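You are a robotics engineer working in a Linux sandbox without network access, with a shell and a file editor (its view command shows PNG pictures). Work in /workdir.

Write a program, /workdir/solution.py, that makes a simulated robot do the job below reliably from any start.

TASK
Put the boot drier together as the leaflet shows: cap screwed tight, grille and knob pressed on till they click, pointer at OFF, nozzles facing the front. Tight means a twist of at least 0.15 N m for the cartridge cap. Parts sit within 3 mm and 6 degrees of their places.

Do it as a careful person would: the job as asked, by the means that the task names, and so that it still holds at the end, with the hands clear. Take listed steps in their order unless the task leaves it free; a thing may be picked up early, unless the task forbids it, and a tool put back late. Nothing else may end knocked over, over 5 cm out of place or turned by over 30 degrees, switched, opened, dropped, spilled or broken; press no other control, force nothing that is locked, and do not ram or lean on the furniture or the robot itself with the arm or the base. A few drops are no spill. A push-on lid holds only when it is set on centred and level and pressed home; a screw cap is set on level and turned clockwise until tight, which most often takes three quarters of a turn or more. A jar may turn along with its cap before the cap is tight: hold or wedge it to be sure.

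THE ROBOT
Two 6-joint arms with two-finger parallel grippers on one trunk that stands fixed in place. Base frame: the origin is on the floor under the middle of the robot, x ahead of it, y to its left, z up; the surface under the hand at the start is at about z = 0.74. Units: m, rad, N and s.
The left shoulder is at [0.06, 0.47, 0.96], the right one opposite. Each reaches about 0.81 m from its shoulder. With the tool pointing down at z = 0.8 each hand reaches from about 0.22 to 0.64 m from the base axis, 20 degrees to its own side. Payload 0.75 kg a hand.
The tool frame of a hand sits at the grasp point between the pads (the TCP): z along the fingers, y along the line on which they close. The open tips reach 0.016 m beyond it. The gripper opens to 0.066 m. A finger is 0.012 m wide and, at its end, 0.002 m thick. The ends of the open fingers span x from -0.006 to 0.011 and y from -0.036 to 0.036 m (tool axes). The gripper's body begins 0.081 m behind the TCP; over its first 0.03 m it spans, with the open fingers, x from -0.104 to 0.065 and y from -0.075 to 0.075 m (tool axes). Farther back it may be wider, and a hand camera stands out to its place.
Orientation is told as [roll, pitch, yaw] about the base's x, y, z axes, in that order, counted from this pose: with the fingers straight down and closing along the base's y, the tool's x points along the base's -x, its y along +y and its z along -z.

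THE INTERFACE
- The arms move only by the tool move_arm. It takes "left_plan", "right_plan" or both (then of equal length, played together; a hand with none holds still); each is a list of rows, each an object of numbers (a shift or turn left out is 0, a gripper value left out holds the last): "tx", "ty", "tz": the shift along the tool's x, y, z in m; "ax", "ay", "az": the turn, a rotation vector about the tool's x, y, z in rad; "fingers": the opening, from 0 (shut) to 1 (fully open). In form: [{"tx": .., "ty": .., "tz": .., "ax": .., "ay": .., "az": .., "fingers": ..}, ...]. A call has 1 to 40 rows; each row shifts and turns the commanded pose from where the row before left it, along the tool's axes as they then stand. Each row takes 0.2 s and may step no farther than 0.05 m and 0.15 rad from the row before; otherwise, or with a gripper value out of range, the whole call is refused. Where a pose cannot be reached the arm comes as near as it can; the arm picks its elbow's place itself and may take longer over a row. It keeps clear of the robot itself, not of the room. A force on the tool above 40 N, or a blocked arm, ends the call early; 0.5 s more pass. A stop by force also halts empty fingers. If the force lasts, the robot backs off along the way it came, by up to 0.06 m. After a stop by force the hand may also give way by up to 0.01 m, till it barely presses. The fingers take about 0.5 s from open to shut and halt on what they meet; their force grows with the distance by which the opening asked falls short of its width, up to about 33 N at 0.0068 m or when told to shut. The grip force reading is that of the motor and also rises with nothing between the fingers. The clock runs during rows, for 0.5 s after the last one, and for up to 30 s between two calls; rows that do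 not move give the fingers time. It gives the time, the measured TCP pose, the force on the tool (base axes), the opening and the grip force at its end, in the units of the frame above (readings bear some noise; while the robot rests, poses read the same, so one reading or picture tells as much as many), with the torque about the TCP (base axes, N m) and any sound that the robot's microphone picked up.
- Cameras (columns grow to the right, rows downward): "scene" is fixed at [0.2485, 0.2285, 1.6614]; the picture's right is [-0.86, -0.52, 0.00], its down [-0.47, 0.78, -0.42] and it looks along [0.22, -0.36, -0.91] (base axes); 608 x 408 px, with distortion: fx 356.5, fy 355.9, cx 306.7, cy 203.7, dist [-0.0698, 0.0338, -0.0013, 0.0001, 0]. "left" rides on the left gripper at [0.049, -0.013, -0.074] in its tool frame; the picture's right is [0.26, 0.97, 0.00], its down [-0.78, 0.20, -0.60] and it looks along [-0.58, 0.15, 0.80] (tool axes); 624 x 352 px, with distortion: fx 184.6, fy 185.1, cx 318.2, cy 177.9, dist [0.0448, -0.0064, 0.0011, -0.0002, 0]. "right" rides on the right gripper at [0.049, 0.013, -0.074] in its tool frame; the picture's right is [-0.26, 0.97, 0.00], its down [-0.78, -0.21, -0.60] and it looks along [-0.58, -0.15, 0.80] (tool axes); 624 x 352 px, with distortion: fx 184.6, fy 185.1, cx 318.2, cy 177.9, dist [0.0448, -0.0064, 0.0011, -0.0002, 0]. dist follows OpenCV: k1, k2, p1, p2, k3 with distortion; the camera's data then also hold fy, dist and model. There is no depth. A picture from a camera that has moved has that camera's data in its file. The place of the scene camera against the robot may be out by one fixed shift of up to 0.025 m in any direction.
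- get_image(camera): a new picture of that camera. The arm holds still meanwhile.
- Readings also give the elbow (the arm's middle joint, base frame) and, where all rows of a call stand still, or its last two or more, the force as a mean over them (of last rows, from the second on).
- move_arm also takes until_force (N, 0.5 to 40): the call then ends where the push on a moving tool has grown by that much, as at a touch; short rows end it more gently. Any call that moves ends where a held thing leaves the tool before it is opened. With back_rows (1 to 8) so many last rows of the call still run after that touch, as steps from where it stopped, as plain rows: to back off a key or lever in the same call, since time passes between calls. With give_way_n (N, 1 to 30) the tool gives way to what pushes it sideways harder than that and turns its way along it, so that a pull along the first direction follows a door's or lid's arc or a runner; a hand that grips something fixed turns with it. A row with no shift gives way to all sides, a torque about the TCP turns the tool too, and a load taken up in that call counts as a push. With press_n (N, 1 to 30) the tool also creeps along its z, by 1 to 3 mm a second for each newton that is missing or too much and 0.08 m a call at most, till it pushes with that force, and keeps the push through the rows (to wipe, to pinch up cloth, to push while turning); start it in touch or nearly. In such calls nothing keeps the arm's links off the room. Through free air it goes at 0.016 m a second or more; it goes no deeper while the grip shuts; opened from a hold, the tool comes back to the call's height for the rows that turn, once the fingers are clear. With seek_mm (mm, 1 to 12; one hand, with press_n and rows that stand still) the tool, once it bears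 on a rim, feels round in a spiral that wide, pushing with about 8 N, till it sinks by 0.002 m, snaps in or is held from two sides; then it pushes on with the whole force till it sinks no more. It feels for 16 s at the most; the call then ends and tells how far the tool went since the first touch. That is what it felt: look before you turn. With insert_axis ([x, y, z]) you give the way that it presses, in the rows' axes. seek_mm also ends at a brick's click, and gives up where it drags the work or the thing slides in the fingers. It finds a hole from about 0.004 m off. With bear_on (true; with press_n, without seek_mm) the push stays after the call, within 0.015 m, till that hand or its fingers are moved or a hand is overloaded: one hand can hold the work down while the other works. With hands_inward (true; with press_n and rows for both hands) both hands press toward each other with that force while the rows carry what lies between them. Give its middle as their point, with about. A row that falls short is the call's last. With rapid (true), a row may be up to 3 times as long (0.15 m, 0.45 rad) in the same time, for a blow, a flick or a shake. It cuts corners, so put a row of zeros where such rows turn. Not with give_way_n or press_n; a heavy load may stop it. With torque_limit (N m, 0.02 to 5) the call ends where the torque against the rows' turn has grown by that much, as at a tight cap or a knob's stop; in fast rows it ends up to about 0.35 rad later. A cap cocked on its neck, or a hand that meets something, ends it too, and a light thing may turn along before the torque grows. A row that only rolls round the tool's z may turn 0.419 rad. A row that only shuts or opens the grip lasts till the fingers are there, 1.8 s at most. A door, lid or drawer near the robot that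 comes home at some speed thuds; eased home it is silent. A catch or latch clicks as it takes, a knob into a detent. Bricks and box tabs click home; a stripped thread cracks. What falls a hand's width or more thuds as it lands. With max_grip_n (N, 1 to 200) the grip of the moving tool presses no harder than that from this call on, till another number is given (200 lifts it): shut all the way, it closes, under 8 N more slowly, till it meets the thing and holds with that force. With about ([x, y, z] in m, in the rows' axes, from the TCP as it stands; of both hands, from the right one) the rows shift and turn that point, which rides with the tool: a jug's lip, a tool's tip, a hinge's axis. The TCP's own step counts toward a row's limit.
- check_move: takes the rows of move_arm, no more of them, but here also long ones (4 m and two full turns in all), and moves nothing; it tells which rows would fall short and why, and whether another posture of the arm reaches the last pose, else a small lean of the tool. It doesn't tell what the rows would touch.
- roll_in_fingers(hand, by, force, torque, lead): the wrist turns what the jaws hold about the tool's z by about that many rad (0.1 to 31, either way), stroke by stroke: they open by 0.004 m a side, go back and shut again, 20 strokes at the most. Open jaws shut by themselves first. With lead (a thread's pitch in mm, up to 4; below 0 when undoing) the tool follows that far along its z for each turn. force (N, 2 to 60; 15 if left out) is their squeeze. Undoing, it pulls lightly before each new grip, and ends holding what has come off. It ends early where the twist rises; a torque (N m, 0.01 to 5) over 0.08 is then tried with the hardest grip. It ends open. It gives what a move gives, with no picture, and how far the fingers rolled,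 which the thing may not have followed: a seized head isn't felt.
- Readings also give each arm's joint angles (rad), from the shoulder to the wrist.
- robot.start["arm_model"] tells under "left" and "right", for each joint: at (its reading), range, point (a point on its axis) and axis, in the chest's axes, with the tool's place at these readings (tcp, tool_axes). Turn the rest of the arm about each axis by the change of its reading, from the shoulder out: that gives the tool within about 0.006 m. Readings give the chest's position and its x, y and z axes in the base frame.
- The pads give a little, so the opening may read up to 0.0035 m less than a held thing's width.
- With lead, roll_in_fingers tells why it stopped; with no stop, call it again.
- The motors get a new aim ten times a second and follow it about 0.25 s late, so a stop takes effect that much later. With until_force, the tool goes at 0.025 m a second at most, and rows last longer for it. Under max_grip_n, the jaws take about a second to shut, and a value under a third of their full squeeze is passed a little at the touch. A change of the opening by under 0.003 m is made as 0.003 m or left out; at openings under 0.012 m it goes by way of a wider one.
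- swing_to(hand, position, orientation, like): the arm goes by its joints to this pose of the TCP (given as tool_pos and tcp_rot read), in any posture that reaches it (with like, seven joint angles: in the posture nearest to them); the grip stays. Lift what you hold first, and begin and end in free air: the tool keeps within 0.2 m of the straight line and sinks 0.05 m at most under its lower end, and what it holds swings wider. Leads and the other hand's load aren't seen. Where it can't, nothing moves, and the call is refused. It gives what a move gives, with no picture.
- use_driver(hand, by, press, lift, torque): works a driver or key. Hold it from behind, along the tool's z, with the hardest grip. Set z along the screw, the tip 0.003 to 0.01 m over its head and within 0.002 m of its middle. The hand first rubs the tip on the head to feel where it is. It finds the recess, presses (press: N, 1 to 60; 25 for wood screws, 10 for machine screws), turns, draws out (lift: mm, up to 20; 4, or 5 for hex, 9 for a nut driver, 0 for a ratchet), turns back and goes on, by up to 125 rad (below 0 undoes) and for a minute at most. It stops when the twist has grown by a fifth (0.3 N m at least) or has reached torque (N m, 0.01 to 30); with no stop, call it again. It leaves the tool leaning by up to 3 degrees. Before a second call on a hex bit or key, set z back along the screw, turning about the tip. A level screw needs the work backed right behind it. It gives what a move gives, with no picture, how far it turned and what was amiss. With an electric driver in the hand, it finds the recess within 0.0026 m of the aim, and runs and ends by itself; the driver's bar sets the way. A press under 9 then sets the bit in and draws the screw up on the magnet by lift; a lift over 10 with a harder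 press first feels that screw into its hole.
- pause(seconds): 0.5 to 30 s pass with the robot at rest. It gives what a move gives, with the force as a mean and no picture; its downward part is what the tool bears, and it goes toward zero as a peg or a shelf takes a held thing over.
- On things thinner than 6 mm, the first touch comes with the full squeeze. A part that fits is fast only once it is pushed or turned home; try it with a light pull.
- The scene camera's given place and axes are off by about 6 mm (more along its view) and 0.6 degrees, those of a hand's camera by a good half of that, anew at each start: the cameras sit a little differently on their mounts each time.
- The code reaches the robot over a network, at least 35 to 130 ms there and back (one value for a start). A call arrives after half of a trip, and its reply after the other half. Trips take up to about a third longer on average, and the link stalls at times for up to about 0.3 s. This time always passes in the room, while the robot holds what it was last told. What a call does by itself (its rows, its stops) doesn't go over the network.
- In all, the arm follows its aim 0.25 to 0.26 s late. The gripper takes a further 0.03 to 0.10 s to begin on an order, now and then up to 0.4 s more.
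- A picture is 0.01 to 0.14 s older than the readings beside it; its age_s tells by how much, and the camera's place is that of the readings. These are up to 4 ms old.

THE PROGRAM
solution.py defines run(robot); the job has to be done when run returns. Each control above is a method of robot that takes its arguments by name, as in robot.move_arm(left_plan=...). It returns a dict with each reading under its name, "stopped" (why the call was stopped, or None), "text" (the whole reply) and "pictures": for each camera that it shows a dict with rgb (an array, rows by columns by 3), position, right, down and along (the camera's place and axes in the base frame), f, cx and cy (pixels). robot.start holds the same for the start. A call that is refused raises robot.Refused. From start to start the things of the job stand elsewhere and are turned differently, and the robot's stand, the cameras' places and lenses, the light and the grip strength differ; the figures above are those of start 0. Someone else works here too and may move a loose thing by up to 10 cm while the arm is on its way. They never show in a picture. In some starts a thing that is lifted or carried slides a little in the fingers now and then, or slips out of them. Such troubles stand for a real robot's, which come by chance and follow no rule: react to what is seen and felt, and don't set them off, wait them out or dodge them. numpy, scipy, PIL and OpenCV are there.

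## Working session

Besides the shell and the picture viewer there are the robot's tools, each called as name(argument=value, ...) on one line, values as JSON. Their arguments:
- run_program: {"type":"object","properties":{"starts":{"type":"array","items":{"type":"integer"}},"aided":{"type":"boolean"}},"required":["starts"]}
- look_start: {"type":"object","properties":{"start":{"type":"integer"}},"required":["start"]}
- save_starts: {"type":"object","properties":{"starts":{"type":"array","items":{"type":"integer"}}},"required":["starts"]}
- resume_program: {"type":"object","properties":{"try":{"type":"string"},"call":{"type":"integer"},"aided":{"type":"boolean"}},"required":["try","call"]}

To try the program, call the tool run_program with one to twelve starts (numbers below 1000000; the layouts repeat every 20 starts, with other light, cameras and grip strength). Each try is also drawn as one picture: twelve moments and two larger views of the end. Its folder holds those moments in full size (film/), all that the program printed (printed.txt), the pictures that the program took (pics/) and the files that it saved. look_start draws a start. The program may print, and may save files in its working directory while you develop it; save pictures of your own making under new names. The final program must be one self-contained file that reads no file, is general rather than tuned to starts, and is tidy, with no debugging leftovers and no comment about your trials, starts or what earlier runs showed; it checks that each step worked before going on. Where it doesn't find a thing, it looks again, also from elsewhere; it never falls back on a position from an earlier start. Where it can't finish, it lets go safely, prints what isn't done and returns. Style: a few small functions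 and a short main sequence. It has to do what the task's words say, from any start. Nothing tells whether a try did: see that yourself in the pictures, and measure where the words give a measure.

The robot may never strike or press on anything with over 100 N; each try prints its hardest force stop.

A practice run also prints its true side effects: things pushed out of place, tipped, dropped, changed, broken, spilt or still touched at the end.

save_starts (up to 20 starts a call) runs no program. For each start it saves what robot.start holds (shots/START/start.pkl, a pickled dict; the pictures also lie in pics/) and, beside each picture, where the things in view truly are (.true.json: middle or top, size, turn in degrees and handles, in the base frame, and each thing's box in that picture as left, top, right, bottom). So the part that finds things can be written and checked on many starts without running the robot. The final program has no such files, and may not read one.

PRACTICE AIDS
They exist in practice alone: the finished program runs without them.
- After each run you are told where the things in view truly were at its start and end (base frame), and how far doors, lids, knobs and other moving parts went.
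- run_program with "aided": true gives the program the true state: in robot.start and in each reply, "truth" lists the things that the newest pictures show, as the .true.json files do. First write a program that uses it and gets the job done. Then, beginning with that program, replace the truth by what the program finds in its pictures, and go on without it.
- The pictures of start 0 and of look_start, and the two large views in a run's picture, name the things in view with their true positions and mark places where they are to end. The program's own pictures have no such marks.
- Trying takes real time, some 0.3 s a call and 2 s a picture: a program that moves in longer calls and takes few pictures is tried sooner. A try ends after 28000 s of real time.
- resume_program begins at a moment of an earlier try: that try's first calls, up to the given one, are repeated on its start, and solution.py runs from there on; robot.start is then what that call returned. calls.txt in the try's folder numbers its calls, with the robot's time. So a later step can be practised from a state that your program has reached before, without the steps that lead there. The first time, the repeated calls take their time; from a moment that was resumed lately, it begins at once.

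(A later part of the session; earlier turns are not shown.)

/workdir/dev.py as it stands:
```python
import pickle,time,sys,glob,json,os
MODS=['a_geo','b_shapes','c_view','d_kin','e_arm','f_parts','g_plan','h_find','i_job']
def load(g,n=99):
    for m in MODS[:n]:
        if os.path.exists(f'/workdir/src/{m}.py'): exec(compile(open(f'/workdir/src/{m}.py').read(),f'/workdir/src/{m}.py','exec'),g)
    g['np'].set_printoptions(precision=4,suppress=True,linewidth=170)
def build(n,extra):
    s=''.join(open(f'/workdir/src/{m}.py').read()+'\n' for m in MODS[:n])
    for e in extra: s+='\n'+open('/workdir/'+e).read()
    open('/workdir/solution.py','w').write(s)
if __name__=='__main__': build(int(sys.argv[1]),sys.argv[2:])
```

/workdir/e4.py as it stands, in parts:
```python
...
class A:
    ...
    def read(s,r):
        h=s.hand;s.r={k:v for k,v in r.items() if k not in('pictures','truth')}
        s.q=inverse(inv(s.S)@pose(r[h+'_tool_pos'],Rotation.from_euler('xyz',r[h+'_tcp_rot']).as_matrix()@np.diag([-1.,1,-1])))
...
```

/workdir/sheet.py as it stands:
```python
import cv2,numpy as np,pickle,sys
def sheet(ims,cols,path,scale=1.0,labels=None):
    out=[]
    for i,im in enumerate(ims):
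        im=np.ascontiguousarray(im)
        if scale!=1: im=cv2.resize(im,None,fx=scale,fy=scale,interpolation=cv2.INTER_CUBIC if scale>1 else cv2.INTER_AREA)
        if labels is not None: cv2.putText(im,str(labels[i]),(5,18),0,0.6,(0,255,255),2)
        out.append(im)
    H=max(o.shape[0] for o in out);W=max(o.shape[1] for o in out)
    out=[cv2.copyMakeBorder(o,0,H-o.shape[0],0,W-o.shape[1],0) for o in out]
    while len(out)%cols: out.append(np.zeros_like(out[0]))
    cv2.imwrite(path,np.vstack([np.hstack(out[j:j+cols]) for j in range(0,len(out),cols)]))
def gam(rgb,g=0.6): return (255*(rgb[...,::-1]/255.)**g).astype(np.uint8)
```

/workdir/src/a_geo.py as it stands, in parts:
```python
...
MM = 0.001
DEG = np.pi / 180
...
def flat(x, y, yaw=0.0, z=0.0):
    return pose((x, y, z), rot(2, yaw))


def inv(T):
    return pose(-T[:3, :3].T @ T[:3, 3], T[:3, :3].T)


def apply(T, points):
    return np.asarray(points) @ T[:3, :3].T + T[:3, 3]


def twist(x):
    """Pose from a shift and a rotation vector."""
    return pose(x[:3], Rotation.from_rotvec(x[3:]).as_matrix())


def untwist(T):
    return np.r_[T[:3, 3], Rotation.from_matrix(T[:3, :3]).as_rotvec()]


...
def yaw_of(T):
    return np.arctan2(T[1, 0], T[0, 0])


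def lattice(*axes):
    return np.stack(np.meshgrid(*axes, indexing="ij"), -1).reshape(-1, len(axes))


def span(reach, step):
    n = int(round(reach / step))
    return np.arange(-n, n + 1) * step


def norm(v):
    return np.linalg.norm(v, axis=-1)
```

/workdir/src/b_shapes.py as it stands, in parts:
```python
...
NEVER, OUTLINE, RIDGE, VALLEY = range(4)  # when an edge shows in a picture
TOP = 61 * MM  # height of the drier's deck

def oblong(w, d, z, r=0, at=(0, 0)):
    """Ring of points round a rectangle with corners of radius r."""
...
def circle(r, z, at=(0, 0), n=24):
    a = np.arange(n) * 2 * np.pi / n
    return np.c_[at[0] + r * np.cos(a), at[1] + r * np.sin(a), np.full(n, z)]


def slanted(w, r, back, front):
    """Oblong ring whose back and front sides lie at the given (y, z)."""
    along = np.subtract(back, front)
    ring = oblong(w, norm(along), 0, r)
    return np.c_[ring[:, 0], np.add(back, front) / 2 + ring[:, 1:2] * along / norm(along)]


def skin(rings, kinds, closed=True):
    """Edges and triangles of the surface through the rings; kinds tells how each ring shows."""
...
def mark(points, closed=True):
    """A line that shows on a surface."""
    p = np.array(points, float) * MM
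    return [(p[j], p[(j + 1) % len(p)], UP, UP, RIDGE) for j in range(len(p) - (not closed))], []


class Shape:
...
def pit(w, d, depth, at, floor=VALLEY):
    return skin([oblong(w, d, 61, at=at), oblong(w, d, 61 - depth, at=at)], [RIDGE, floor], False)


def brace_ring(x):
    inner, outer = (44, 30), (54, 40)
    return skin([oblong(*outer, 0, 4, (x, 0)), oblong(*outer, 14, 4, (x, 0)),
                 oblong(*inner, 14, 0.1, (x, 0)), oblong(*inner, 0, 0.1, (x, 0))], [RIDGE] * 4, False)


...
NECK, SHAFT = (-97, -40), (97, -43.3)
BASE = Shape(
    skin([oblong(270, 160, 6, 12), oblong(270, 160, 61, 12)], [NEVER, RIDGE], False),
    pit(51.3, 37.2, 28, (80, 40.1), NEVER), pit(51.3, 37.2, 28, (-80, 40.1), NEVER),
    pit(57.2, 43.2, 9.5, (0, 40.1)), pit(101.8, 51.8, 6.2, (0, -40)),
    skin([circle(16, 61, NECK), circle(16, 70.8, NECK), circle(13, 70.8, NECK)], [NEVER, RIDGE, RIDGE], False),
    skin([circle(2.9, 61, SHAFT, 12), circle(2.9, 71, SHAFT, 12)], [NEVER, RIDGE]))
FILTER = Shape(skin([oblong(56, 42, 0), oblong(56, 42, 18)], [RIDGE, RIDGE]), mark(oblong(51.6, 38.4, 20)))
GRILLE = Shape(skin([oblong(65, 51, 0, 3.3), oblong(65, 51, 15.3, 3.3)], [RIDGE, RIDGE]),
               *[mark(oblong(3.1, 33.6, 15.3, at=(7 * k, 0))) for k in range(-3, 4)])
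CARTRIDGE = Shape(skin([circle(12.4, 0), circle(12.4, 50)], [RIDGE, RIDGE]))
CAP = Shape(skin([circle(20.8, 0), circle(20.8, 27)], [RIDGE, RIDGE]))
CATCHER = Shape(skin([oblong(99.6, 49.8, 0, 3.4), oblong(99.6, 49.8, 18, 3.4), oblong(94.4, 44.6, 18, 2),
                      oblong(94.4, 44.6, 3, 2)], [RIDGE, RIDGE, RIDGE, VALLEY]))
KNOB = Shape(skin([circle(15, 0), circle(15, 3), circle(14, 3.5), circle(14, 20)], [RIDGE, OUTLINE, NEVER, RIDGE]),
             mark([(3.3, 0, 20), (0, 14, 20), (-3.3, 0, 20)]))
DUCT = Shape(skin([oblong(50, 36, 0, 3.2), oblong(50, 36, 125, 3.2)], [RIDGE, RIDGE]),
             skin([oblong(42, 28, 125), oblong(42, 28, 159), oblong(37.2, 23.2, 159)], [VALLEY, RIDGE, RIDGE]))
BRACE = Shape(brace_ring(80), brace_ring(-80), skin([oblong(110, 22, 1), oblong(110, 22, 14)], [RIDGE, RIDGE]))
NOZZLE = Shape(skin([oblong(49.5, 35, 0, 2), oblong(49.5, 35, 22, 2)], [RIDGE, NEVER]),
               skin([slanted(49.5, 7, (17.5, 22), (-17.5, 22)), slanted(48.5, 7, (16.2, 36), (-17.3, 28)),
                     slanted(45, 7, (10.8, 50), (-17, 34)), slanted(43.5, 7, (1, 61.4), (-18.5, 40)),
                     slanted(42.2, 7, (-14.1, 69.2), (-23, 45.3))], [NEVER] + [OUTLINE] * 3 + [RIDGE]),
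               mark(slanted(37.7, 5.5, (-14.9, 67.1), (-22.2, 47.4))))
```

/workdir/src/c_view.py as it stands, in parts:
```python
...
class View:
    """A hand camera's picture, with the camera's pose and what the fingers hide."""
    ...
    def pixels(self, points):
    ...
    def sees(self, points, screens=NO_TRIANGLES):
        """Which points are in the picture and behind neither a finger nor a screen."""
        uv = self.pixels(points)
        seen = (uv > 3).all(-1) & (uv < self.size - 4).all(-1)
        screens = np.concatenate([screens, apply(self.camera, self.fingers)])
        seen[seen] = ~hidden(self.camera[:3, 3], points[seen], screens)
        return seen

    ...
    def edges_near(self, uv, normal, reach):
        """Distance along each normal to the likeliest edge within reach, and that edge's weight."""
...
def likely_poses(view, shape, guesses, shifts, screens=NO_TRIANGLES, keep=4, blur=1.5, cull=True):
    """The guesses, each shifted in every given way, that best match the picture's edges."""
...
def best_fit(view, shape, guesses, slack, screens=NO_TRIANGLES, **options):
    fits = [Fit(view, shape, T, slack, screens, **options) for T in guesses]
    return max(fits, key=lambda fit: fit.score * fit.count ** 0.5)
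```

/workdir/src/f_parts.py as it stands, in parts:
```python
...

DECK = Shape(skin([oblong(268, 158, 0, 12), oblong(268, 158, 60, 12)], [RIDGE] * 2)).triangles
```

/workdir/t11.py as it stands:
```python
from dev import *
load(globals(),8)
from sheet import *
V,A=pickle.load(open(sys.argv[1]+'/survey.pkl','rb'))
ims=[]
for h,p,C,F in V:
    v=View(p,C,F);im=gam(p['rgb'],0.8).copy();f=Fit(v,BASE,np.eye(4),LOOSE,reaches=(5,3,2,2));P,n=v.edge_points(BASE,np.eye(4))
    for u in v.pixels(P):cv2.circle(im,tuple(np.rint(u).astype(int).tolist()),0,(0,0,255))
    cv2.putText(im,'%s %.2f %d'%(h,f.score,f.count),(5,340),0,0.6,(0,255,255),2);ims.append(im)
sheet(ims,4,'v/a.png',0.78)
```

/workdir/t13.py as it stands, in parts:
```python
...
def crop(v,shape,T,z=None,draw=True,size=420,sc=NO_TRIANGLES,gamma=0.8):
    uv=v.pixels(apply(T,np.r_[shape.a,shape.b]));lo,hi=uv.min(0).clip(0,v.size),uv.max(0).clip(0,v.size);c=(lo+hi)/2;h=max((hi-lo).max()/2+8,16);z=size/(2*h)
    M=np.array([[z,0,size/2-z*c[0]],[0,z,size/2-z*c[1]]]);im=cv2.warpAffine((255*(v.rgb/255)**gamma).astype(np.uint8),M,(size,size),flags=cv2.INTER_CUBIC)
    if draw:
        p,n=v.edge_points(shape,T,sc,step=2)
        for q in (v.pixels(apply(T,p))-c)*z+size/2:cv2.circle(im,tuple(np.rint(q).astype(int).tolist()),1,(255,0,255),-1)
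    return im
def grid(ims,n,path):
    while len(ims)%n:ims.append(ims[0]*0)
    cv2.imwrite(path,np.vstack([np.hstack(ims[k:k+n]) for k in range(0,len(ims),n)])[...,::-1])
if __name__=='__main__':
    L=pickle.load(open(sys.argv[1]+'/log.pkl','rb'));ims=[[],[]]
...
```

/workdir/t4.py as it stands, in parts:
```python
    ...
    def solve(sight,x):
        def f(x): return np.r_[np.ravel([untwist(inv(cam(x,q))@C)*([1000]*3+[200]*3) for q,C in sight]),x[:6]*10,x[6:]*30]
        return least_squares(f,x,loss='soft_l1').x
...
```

```bash
cd /workdir && cat > t14.py <<'EOF'
from t13 import *
RUNS=['runs/015_start23','runs/015_start30']
def data(name):
    out=[]
    for r in RUNS:
        L,_=pickle.load(open(r+'/close.pkl','rb'))
        for i in sorted({e['i'] for e in L if e['name']==name}):
            out.append([(View(e['pic'],e['cam'],e['fingers']),e['T'],e['sc']) for e in L if e['i']==i])
    return out
def epts(v,shape,T,sc,step=2.0):
    to_eye=apply(inv(T),v.camera[:3,3])-(shape.a+shape.b)/2
    one,other=((f*to_eye).sum(1)>0 for f in(shape.face_a,shape.face_b))
    idx=np.nonzero(np.where(shape.kind==VALLEY,one&other,(shape.kind==RIDGE)|(one!=other)))[0]
    a,al=shape.a[idx],(shape.b-shape.a)[idx]
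    count=np.minimum(norm(v.pixels(apply(T,a+al))-v.pixels(apply(T,a))),400)/step;ends=np.r_[0,np.cumsum(count)];m=np.arange(0.5,ends[-1]);k=np.searchsorted(ends,m)-1;fr=(m-ends[k])/count[k]
    P=a[k]+al[k]*fr[:,None];keep=v.sees(apply(T,P),np.concatenate([sc,apply(T,shape.triangles)]))
    P,k,fr=P[keep],k[keep],fr[keep];t=v.pixels(apply(T,P+1e-3*al[k]))-v.pixels(apply(T,P))
    return idx[k],fr,t[:,::-1]*[-1,1]/(norm(t)[:,None]+1e-12)
def bundle(name,make,p0,sp,yawsearch=False,reaches=(5,4,3,3,2,2,2),show=True):
    D=data(name);p0=np.array(p0,float);p=p0.copy();items=[]
    for inst in D:
        for v,T,sc in inst:
            yaws=span(180*DEG,10*DEG) if yawsearch else [0]
            g=likely_poses(v,make(p),[T@flat(0,0,y) for y in yaws],lattice(span(3*MM,MM),span(3*MM,MM),[0]),sc,blur=1.2,keep=4)
            f=best_fit(v,make(p),g,[0.002,0.002,0.0005,0.004,0.004,0.1],sc)
            if f.score>0.35 and f.count>40:items.append([v,T@flat(0,0,yaw_of(inv(T)@f.pose)*yawsearch),sc,untwist(inv(T@flat(0,0,yaw_of(inv(T)@f.pose)*yawsearch))@f.pose)])
    prior=1/np.square([0.0015,0.0015,0.0006,0.004,0.004,0.05])
    for reach in reaches:
        S=make(p);Sd=[make(p+0.01*e) for e in np.eye(len(p))];n=len(p);H=np.diag(np.r_[1/np.square(sp),np.tile(prior,len(items))]);b=-H@np.r_[p-p0,np.concatenate([it[3] for it in items])];sco=[]
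        for j,(v,T0,sc,x) in enumerate(items):
            T=T0@twist(x);k,fr,nr=epts(v,S,T,sc);at=lambda s:s.a[k]+(s.b-s.a)[k]*fr[:,None]
            uv=v.pixels(apply(T,at(S)));d,w=v.edges_near(uv,nr,reach);sco.append((w*np.exp(-.5*(d/.6)**2)).mean());w=w/(1+(d/(0.3*reach))**2)**2
            J=np.array([((v.pixels(apply(T,at(s)))-uv)*nr).sum(1)/0.01 for s in Sd]+[((v.pixels(apply(T@twist(e),at(S)))-uv)*nr).sum(1)/1e-5 for e in np.eye(6)*1e-5]).T
            ii=np.r_[np.arange(n),n+6*j+np.arange(6)];H[np.ix_(ii,ii)]+=J.T@(w[:,None]*J);b[ii]+=J.T@(w*d)
        s=np.linalg.solve(H,b);p=p+s[:n]
        for j,it in enumerate(items):it[3]=it[3]+s[n+6*j:n+6*j+6]
    print(name,len(items),'of',sum(map(len,D)),'p',p.round(2),'sd',np.sqrt(np.diag(np.linalg.inv(H))[:n]).round(2),'scores',np.round(sco,2))
    X=np.array([it[3] for it in items]);print('  mean off',(X[:,:3].mean(0)*1000).round(1),'sd',(X[:,:3].std(0)*1000).round(1))
    if show:
        sel=items[::max(1,len(items)//5)][:5];grid([crop(v,make(p),T@twist(x),draw=d,size=330,sc=sc) for d in(0,1) for v,T,sc,x in sel],len(sel),f'v/{name.split()[-1]}.png')
    return p
if __name__=='__main__':
    knob=lambda p:Shape(skin([circle(p[0],0),circle(p[0],p[1]),circle(p[2],p[1]+.5),circle(p[3],p[4])],[RIDGE,OUTLINE,NEVER,RIDGE]),mark([(p[5],p[6],p[4]),(0,p[7],p[4]),(-p[5],p[6],p[4])]))
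    bundle('knob',knob,[16,3,15,15,20,3.7,0,14],[2,2,2,2,1,1,1,2],True)
    filt=lambda p:Shape(skin([oblong(p[0],p[1],0),oblong(p[0],p[1],p[2])],[RIDGE,RIDGE]),mark(oblong(p[3],p[4],p[5])))
    bundle('filter',filt,[56,42,18,51.6,38.4,20],[1,1,2,2,2,2])
EOF
python3 t14.py
```

```text
knob 12 of 12 p [16.89  3.47 14.68 15.12 19.63  3.88  0.05 13.9 ] sd [0.1  0.73 0.2  0.05 0.19 0.21 0.21 0.69] scores [0.73 0.8  0.79 0.77 0.75 0.75 0.84 0.82 0.86 0.81 0.8  0.75]
  mean off [-1.5  0.5  0.1] sd [0.7 1.6 0.2]
filter 12 of 12 p [56.22 42.35 16.55 50.94 36.05 19.93] sd [0.12 0.11 0.15 0.12 0.1  0.14] scores [0.81 0.82 0.79 0.71 0.83 0.78 0.89 0.77 0.93 0.76 0.91 0.85]
  mean off [-0.5  0.8  0.2] sd [0.9 1.6 0.2]
```

View /workdir/v/knob.png

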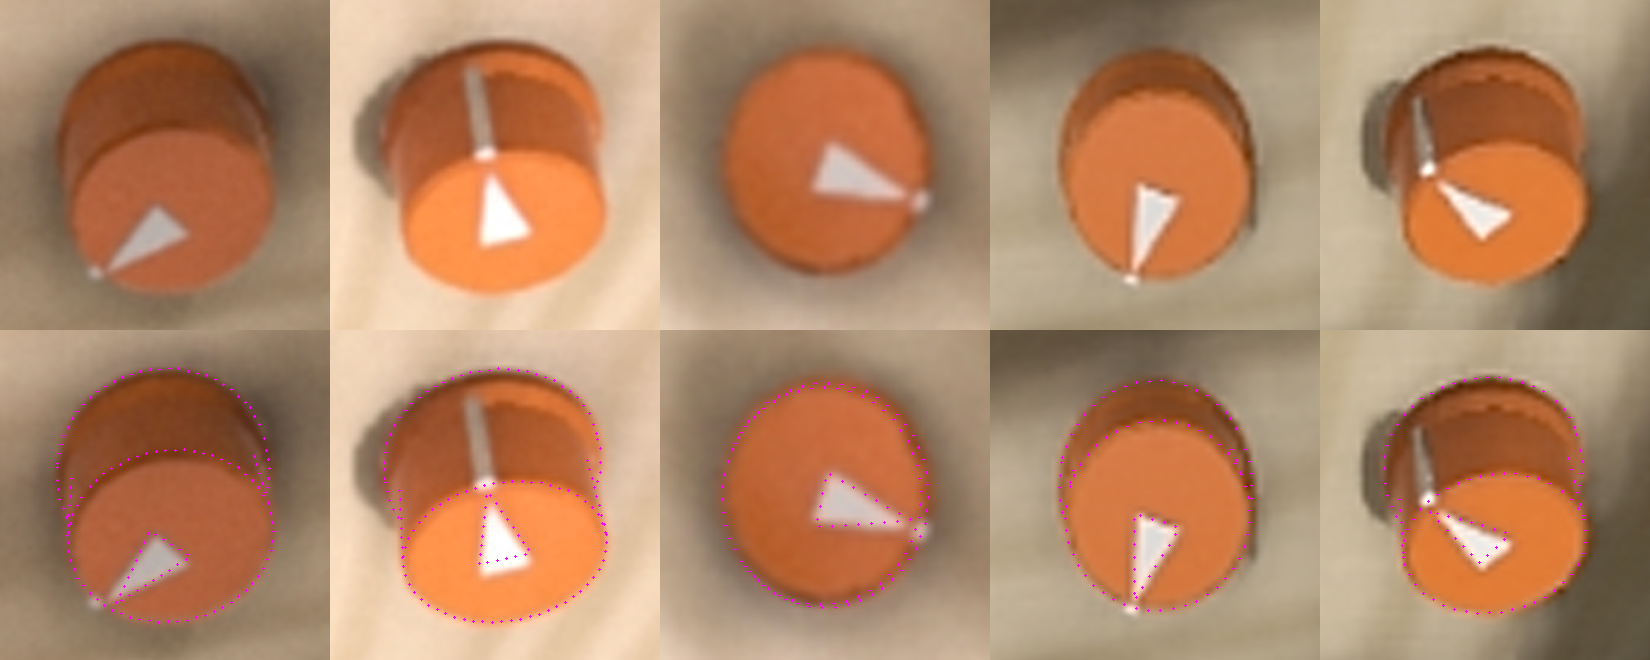

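View /workdir/v/filter.png

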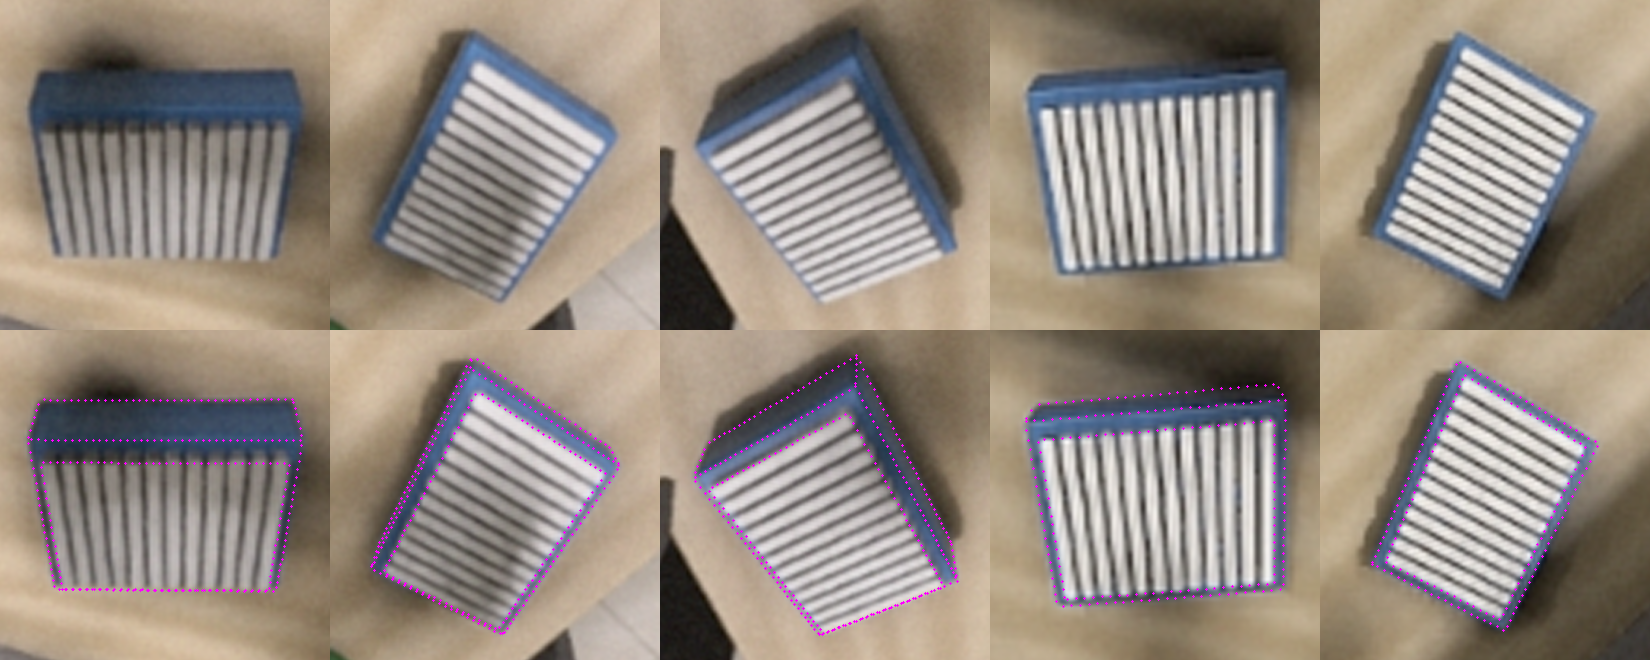

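```bash
cd /workdir && cat > t15.py <<'EOF'
from t14 import *
cyl=lambda p:Shape(skin([circle(p[0],0),circle(p[1],p[2])],[RIDGE,RIDGE]))
bundle('cap',cyl,[20.8,20.8,27],[1,1,1]);bundle('cartridge',cyl,[12.4,12.4,50],[1,1,1])
gr=lambda p:Shape(skin([oblong(p[0],p[1],0,p[3]),oblong(p[0],p[1],p[2],p[3])],[RIDGE,RIDGE]),*[mark(oblong(p[4],p[5],p[2],at=(p[6]*k,0))) for k in range(-3,4)])
bundle('grille',gr,[65,51,15.3,3.3,3.1,33.6,7],[1]*7)
ca=lambda p:Shape(skin([oblong(p[0],p[1],0,3.4),oblong(p[0],p[1],p[2],3.4),oblong(p[3],p[4],p[2],2),oblong(p[3],p[4],p[5],2)],[RIDGE,RIDGE,RIDGE,VALLEY]))
bundle('drip catcher',ca,[99.6,49.8,18,94.4,44.6,3],[1,1,1,1,1,3])
du=lambda p:Shape(skin([oblong(p[0],p[1],0,3.2),oblong(p[0],p[1],p[2],3.2)],[RIDGE,RIDGE]),skin([oblong(p[3],p[4],p[2]),oblong(p[3],p[4],p[5]),oblong(p[6],p[7],p[5])],[VALLEY,RIDGE,RIDGE]))
bundle('air duct',du,[50,36,125,42,28,159,37.2,23.2],[1,1,2,1,1,1,1,1])
def br(p):
    ring=lambda x:skin([oblong(p[0],p[1],0,4,(x,0)),oblong(p[0],p[1],p[2],4,(x,0)),oblong(p[3],p[4],p[2],0.1,(x,0)),oblong(p[3],p[4],0,0.1,(x,0))],[RIDGE]*4,False)
    return Shape(ring(p[5]),ring(-p[5]),skin([oblong(110,p[6],p[7]),oblong(110,p[6],p[8])],[RIDGE,RIDGE]))
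bundle('brace',br,[54,40,14,44,30,80,22,1,14],[1,1,1,1,1,1,1,2,2])
def no(p):
    return Shape(skin([oblong(p[0],p[1],0,2),oblong(p[0],p[1],22,2)],[RIDGE,NEVER]),
               skin([slanted(p[0],7,(p[1]/2,22),(-p[1]/2,22)),slanted(p[2],7,(p[3],36),(-17.3,28)),
                     slanted(p[4],7,(p[5],50),(-17,34)),slanted(p[6],7,(1,p[7]),(-18.5,40)),
                     slanted(p[8],7,(p[9],p[10]),(p[11],p[12]))],[NEVER]+[OUTLINE]*3+[RIDGE]),
               mark(slanted(p[13],5.5,(p[14],p[15]),(p[16],p[17]))))
bundle('shoe nozzle',no,[49.5,35,48.5,16.2,45,10.8,43.5,61.4,42.2,-14.1,69.2,-23,45.3,37.7,-14.9,67.1,-22.2,47.4],[1.5]*18)
im=[cv2.imread(f'v/{n}.png') for n in('cap','cartridge','grille','catcher','duct','brace','nozzle')]
w=max(i.shape[1] for i in im);im=[cv2.copyMakeBorder(i,0,0,0,w-i.shape[1],0) for i in im]
cv2.imwrite('v/a.png',np.vstack([i[330:] for i in im[:4]]));cv2.imwrite('v/b.png',np.vstack([im[4][330:],im[5][330:],im[6]]))
EOF
python3 t15.py
```

```text
cap 6 of 12 p [21.06 21.01 27.22] sd [0.13 0.07 0.18] scores [0.87 0.88 0.85 0.76 0.87 0.86]
  mean off [-1.3  0.5  0.3] sd [1.7 1.5 0.2]
cartridge 7 of 7 p [12.45 12.61 49.87] sd [0.13 0.06 0.28] scores [0.86 0.85 0.88 0.87 0.8  0.81 0.88]
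  mean off [ 0.4 -0.1  0.2] sd [1.3 1.6 0.2]
grille 12 of 12 p [66.   51.72 15.13  3.23  3.38 34.26  7.11] sd [0.12 0.1  0.09 0.15 0.03 0.11 0.01] scores [0.87 0.92 0.86 0.87 0.91 0.91 0.97 0.94 0.96 0.93 0.94 0.94]
  mean off [ 0.6 -0.4  0.3] sd [1.5 1.7 0.4]
drip catcher 12 of 12 p [100.66  50.02  17.57  95.43  44.98   2.75] sd [0.17 0.1  0.09 0.17 0.09 0.14] scores [0.64 0.68 0.74 0.7  0.6  0.6  0.79 0.76 0.74 0.76 0.8  0.72]
  mean off [1.  0.9 0.4] sd [1.7 1.8 0.4]
air duct 15 of 15 p [ 50.12  35.88 126.13  41.67  27.47 160.31  36.76  22.75] sd [0.11 0.11 0.21 0.12 0.1  0.18 0.14 0.1 ] scores [0.74 0.66 0.74 0.68 0.71 0.75 0.83 0.83 0.86 0.79 0.68 0.68 0.84 0.88 0.78]
  mean off [ 0.  -0.   0.1] sd [1.3 1.1 0.2]
brace 8 of 8 p [54.22 39.89 13.48 44.41 30.18 81.03 21.61 -0.25 13.58] sd [0.12 0.08 0.08 0.1  0.07 0.12 0.07 0.16 0.11] scores [0.8  0.74 0.81 0.74 0.85 0.73 0.74 0.81]
  mean off [-0.7  0.5  0.2] sd [1.2 0.8 0.5]
shoe nozzle 23 of 24 p [ 49.72  34.8   47.57  16.27  45.78  10.72  44.05  61.72  42.33 -15.27  69.9  -22.59  47.19  37.89 -15.47  67.25 -22.15  50.15] sd [0.14 0.16 0.35 0.16 0.29 0.19 0.28 0.19 0.15 0.1  0.14 0.11 0.21 0.17 0.18 0.22 0.11 0.2 ] scores [0.76 0.74 0.86 0.83 0.52 0.81 0.85 0.77 0.77 0.8  0.65 0.84 0.9  0.76 0.8  0.69 0.63 0.87 0.75 0.81 0.85 0.74 0.7 ]
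  mean off [ 0.1 -1.3  0.1] sd [1.1 1.3 0.3]
```

View /workdir/v/a.png

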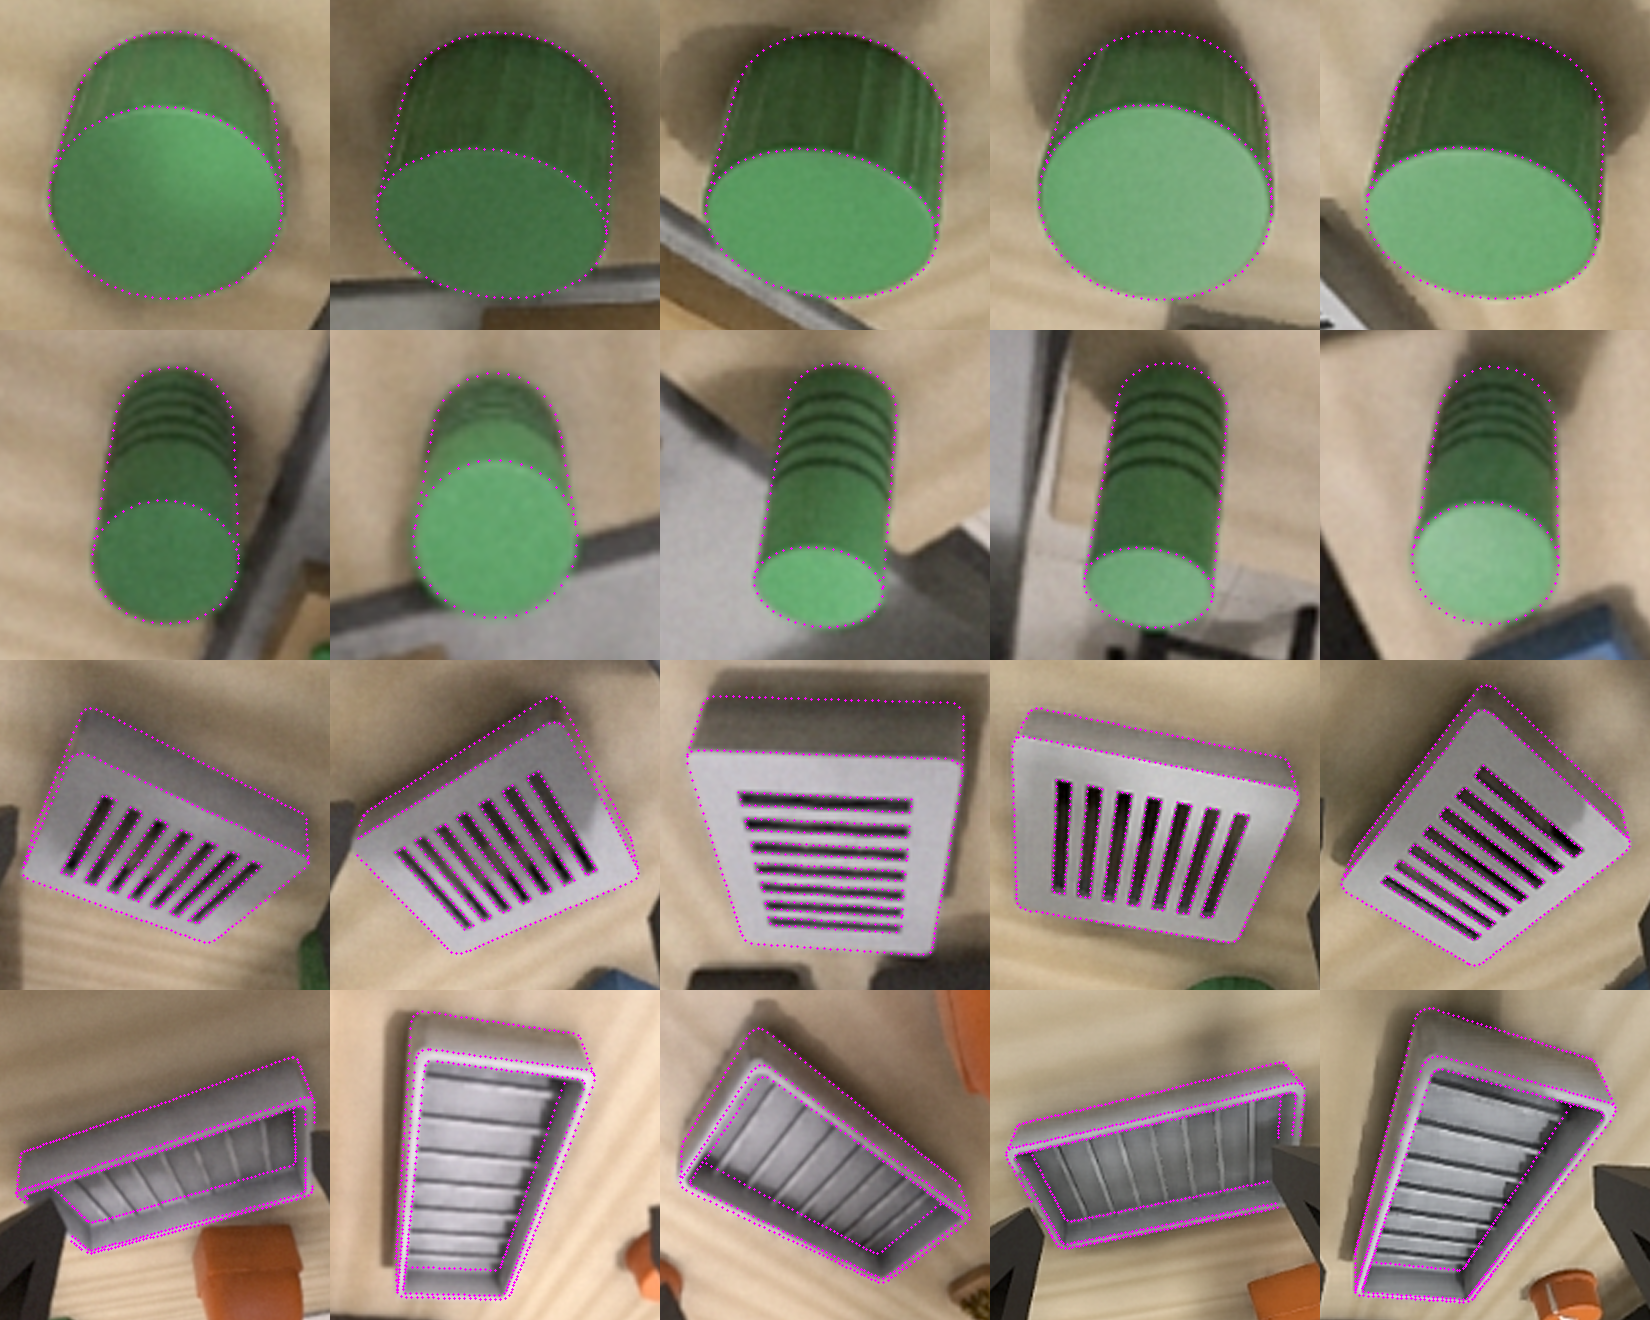

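View /workdir/v/b.png

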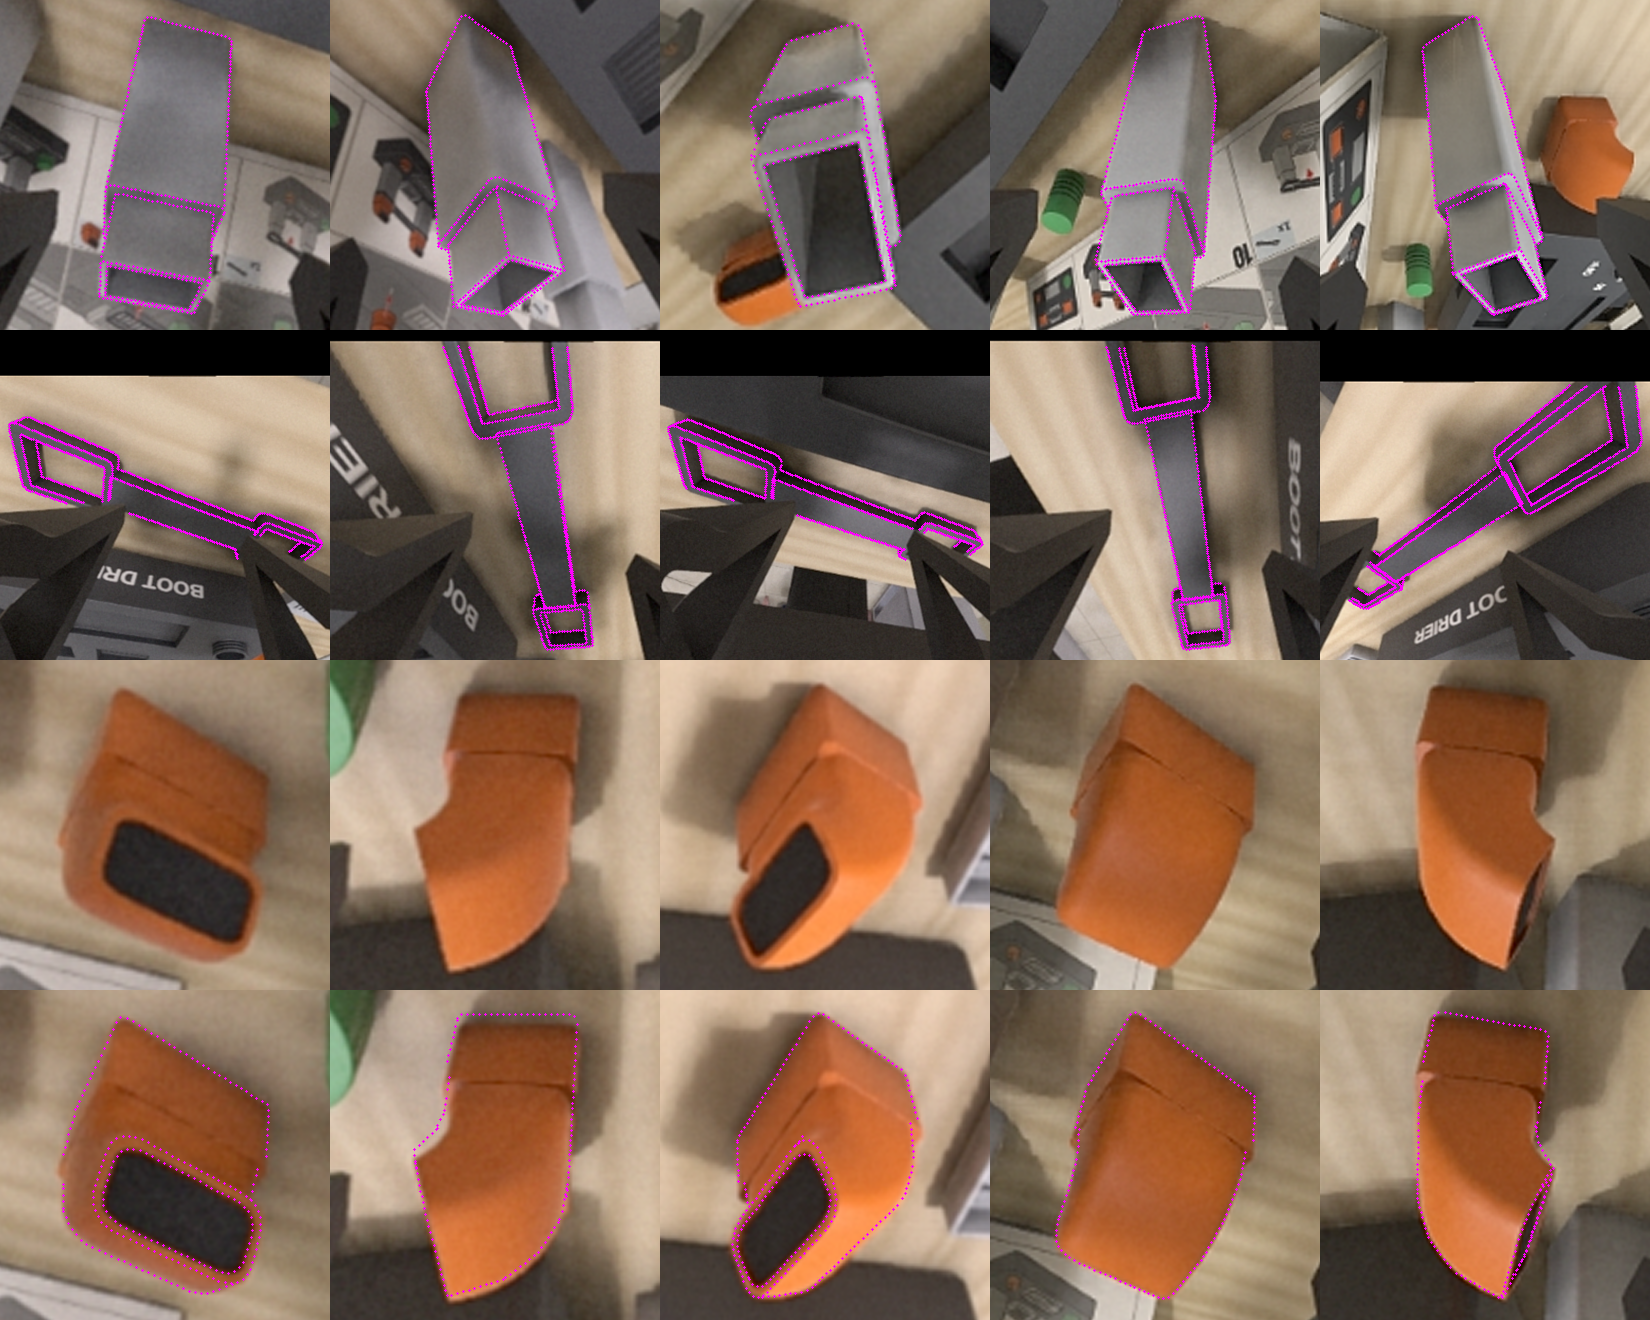

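```bash
cd /workdir && sed -i "s/,e\['T'\],e\['sc'\]) for e in L/,raised(e['T'],0.0013),e['sc']) for e in L/" t14.py && (python3 t14.py; python3 t15.py) | grep -v mean | sed 's/scores.*//'
```

```text
knob 12 of 12 p [16.86  3.34 14.78 15.02 19.28  3.9  -0.03 14.35] sd [0.09 0.67 0.23 0.05 0.18 0.2  0.22 0.69] 
filter 12 of 12 p [55.83 42.16 16.53 50.65 35.83 19.93] sd [0.13 0.11 0.19 0.12 0.1  0.18] 
cap 6 of 12 p [20.97 20.83 26.81] sd [0.13 0.07 0.18] 
cartridge 7 of 7 p [12.43 12.52 49.32] sd [0.12 0.06 0.27] 
grille 12 of 12 p [65.42 51.27 14.92  3.21  3.35 33.96  7.05] sd [0.12 0.1  0.09 0.15 0.03 0.11 0.01] 
drip catcher 12 of 12 p [100.08  49.77  17.1   94.94  44.65   3.13] sd [0.17 0.1  0.09 0.16 0.09 0.13] 
air duct 15 of 15 p [ 49.93  35.75 125.44  41.54  27.37 159.46  36.62  22.67] sd [0.11 0.11 0.21 0.12 0.1  0.18 0.14 0.1 ] 
brace 8 of 8 p [53.78 39.57 13.35 44.05 29.92 80.39 21.43 -0.26 13.46] sd [0.12 0.08 0.08 0.1  0.07 0.12 0.07 0.16 0.11] 
shoe nozzle 23 of 24 p [ 49.51  34.74  47.11  16.2   45.35  10.47  43.76  61.21  42.07 -15.19  69.29 -22.65  47.07  37.68 -15.37  66.68 -22.15  49.89] sd [0.13 0.15 0.33 0.16 0.29 0.18 0.27 0.18 0.15 0.1  0.13 0.11 0.2  0.17 0.18 0.22 0.11 0.2 ] 
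```

```bash
cd /workdir && python3 - <<'EOF'
s=open('src/b_shapes.py').read()
s=s.replace("TOP = 61 * MM","TOP = 60 * MM")
s=s.replace("oblong(w, d, 61, at=at), oblong(w, d, 61 - depth, at=at)","oblong(w, d, 60, at=at), oblong(w, d, 60 - depth, at=at)")
s=s.replace('''    inner, outer = (44, 30), (54, 40)
    return skin([oblong(*outer, 0, 4, (x, 0)), oblong(*outer, 14, 4, (x, 0)),
                 oblong(*inner, 14, 0.1, (x, 0)), oblong(*inner, 0, 0.1, (x, 0))], [RIDGE] * 4, False)''','''    inner, outer = (44, 29.9), (53.7, 39.6)
    return skin([oblong(*outer, 0, 4, (x, 0)), oblong(*outer, 13.5, 4, (x, 0)),
                 oblong(*inner, 13.5, 0.1, (x, 0)), oblong(*inner, 0, 0.1, (x, 0))], [RIDGE] * 4, False)''')
s=s[:s.index("BASE = Shape(")]+'''BASE = Shape(
    skin([oblong(270, 160, 5, 12), oblong(270, 160, 60, 12)], [NEVER, RIDGE], False),
    pit(51.3, 37.2, 26, (80, 40.1), NEVER), pit(51.3, 37.2, 26, (-80, 40.1), NEVER),
    pit(57.2, 43.2, 9.5, (0, 40.1)), pit(101.8, 51.8, 6.2, (0, -40)),
    skin([circle(16, 60, NECK), circle(16, 69.8, NECK), circle(13, 69.8, NECK)], [NEVER, RIDGE, RIDGE], False),
    skin([circle(2.9, 60, SHAFT, 12), circle(2.9, 70, SHAFT, 12)], [NEVER, RIDGE]))
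FILTER = Shape(skin([oblong(55.8, 42, 0), oblong(55.8, 42, 16.3)], [RIDGE, RIDGE]),
               skin([oblong(50.6, 35.8, 16.3), oblong(50.6, 35.8, 19.9)], [NEVER, RIDGE]))
GRILLE = Shape(skin([oblong(65.2, 51.1, 0, 3.2), oblong(65.2, 51.1, 15, 3.2)], [RIDGE, RIDGE]),
               *[mark(oblong(3.3, 33.9, 15, at=(7.02 * k, 0))) for k in range(-3, 4)])
CARTRIDGE = Shape(skin([circle(12.45, 0), circle(12.45, 49.6)], [RIDGE, RIDGE]))
CAP = Shape(skin([circle(20.9, 0), circle(20.9, 26.9)], [RIDGE, RIDGE]))
CATCHER = Shape(skin([oblong(100, 49.8, 0, 3.4), oblong(100, 49.8, 17.3, 3.4), oblong(94.9, 44.7, 17.3, 2),
                      oblong(94.9, 44.7, 3, 2)], [RIDGE, RIDGE, RIDGE, VALLEY]))
KNOB = Shape(skin([circle(16.85, 0), circle(16.85, 3.3), circle(14.9, 3.8), circle(15, 19.5)],
                  [RIDGE, OUTLINE, NEVER, RIDGE]), mark([(3.9, 0, 19.5), (0, 14.2, 19.5), (-3.9, 0, 19.5)]))
DUCT = Shape(skin([oblong(49.9, 35.8, 0, 3.2), oblong(49.9, 35.8, 125.2, 3.2)], [RIDGE, RIDGE]),
             skin([oblong(41.6, 27.5, 125.2), oblong(41.6, 27.5, 159.2), oblong(36.6, 22.7, 159.2)],
                  [VALLEY, RIDGE, RIDGE]))
BRACE = Shape(brace_ring(80), brace_ring(-80), skin([oblong(110, 21.5, 0), oblong(110, 21.5, 13.5)], [RIDGE, RIDGE]))
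NOZZLE = Shape(skin([oblong(49.5, 34.8, 0, 2), oblong(49.5, 34.8, 22, 2)], [RIDGE, NEVER]),
               skin([slanted(49.5, 7, (17.4, 22), (-17.4, 22)), slanted(47.1, 7, (16.2, 36), (-17.3, 28)),
                     slanted(45.3, 7, (10.5, 50), (-17, 34)), slanted(43.8, 7, (1, 61.2), (-18.5, 40)),
                     slanted(42.1, 7, (-15.2, 69.3), (-22.6, 47.1))], [NEVER] + [OUTLINE] * 3 + [RIDGE]),
               mark(slanted(37.7, 5.5, (-15.6, 66.8), (-22.1, 49.7))))
'''
open('src/b_shapes.py','w').write(s)
s=open('src/f_parts.py').read()
s=s.replace("oblong(268, 158, 60, 12)","oblong(268, 158, 59, 12)")
open('src/f_parts.py','w').write(s)
EOF
python3 t11.py runs/015_start30
```

```text
(no output)
```

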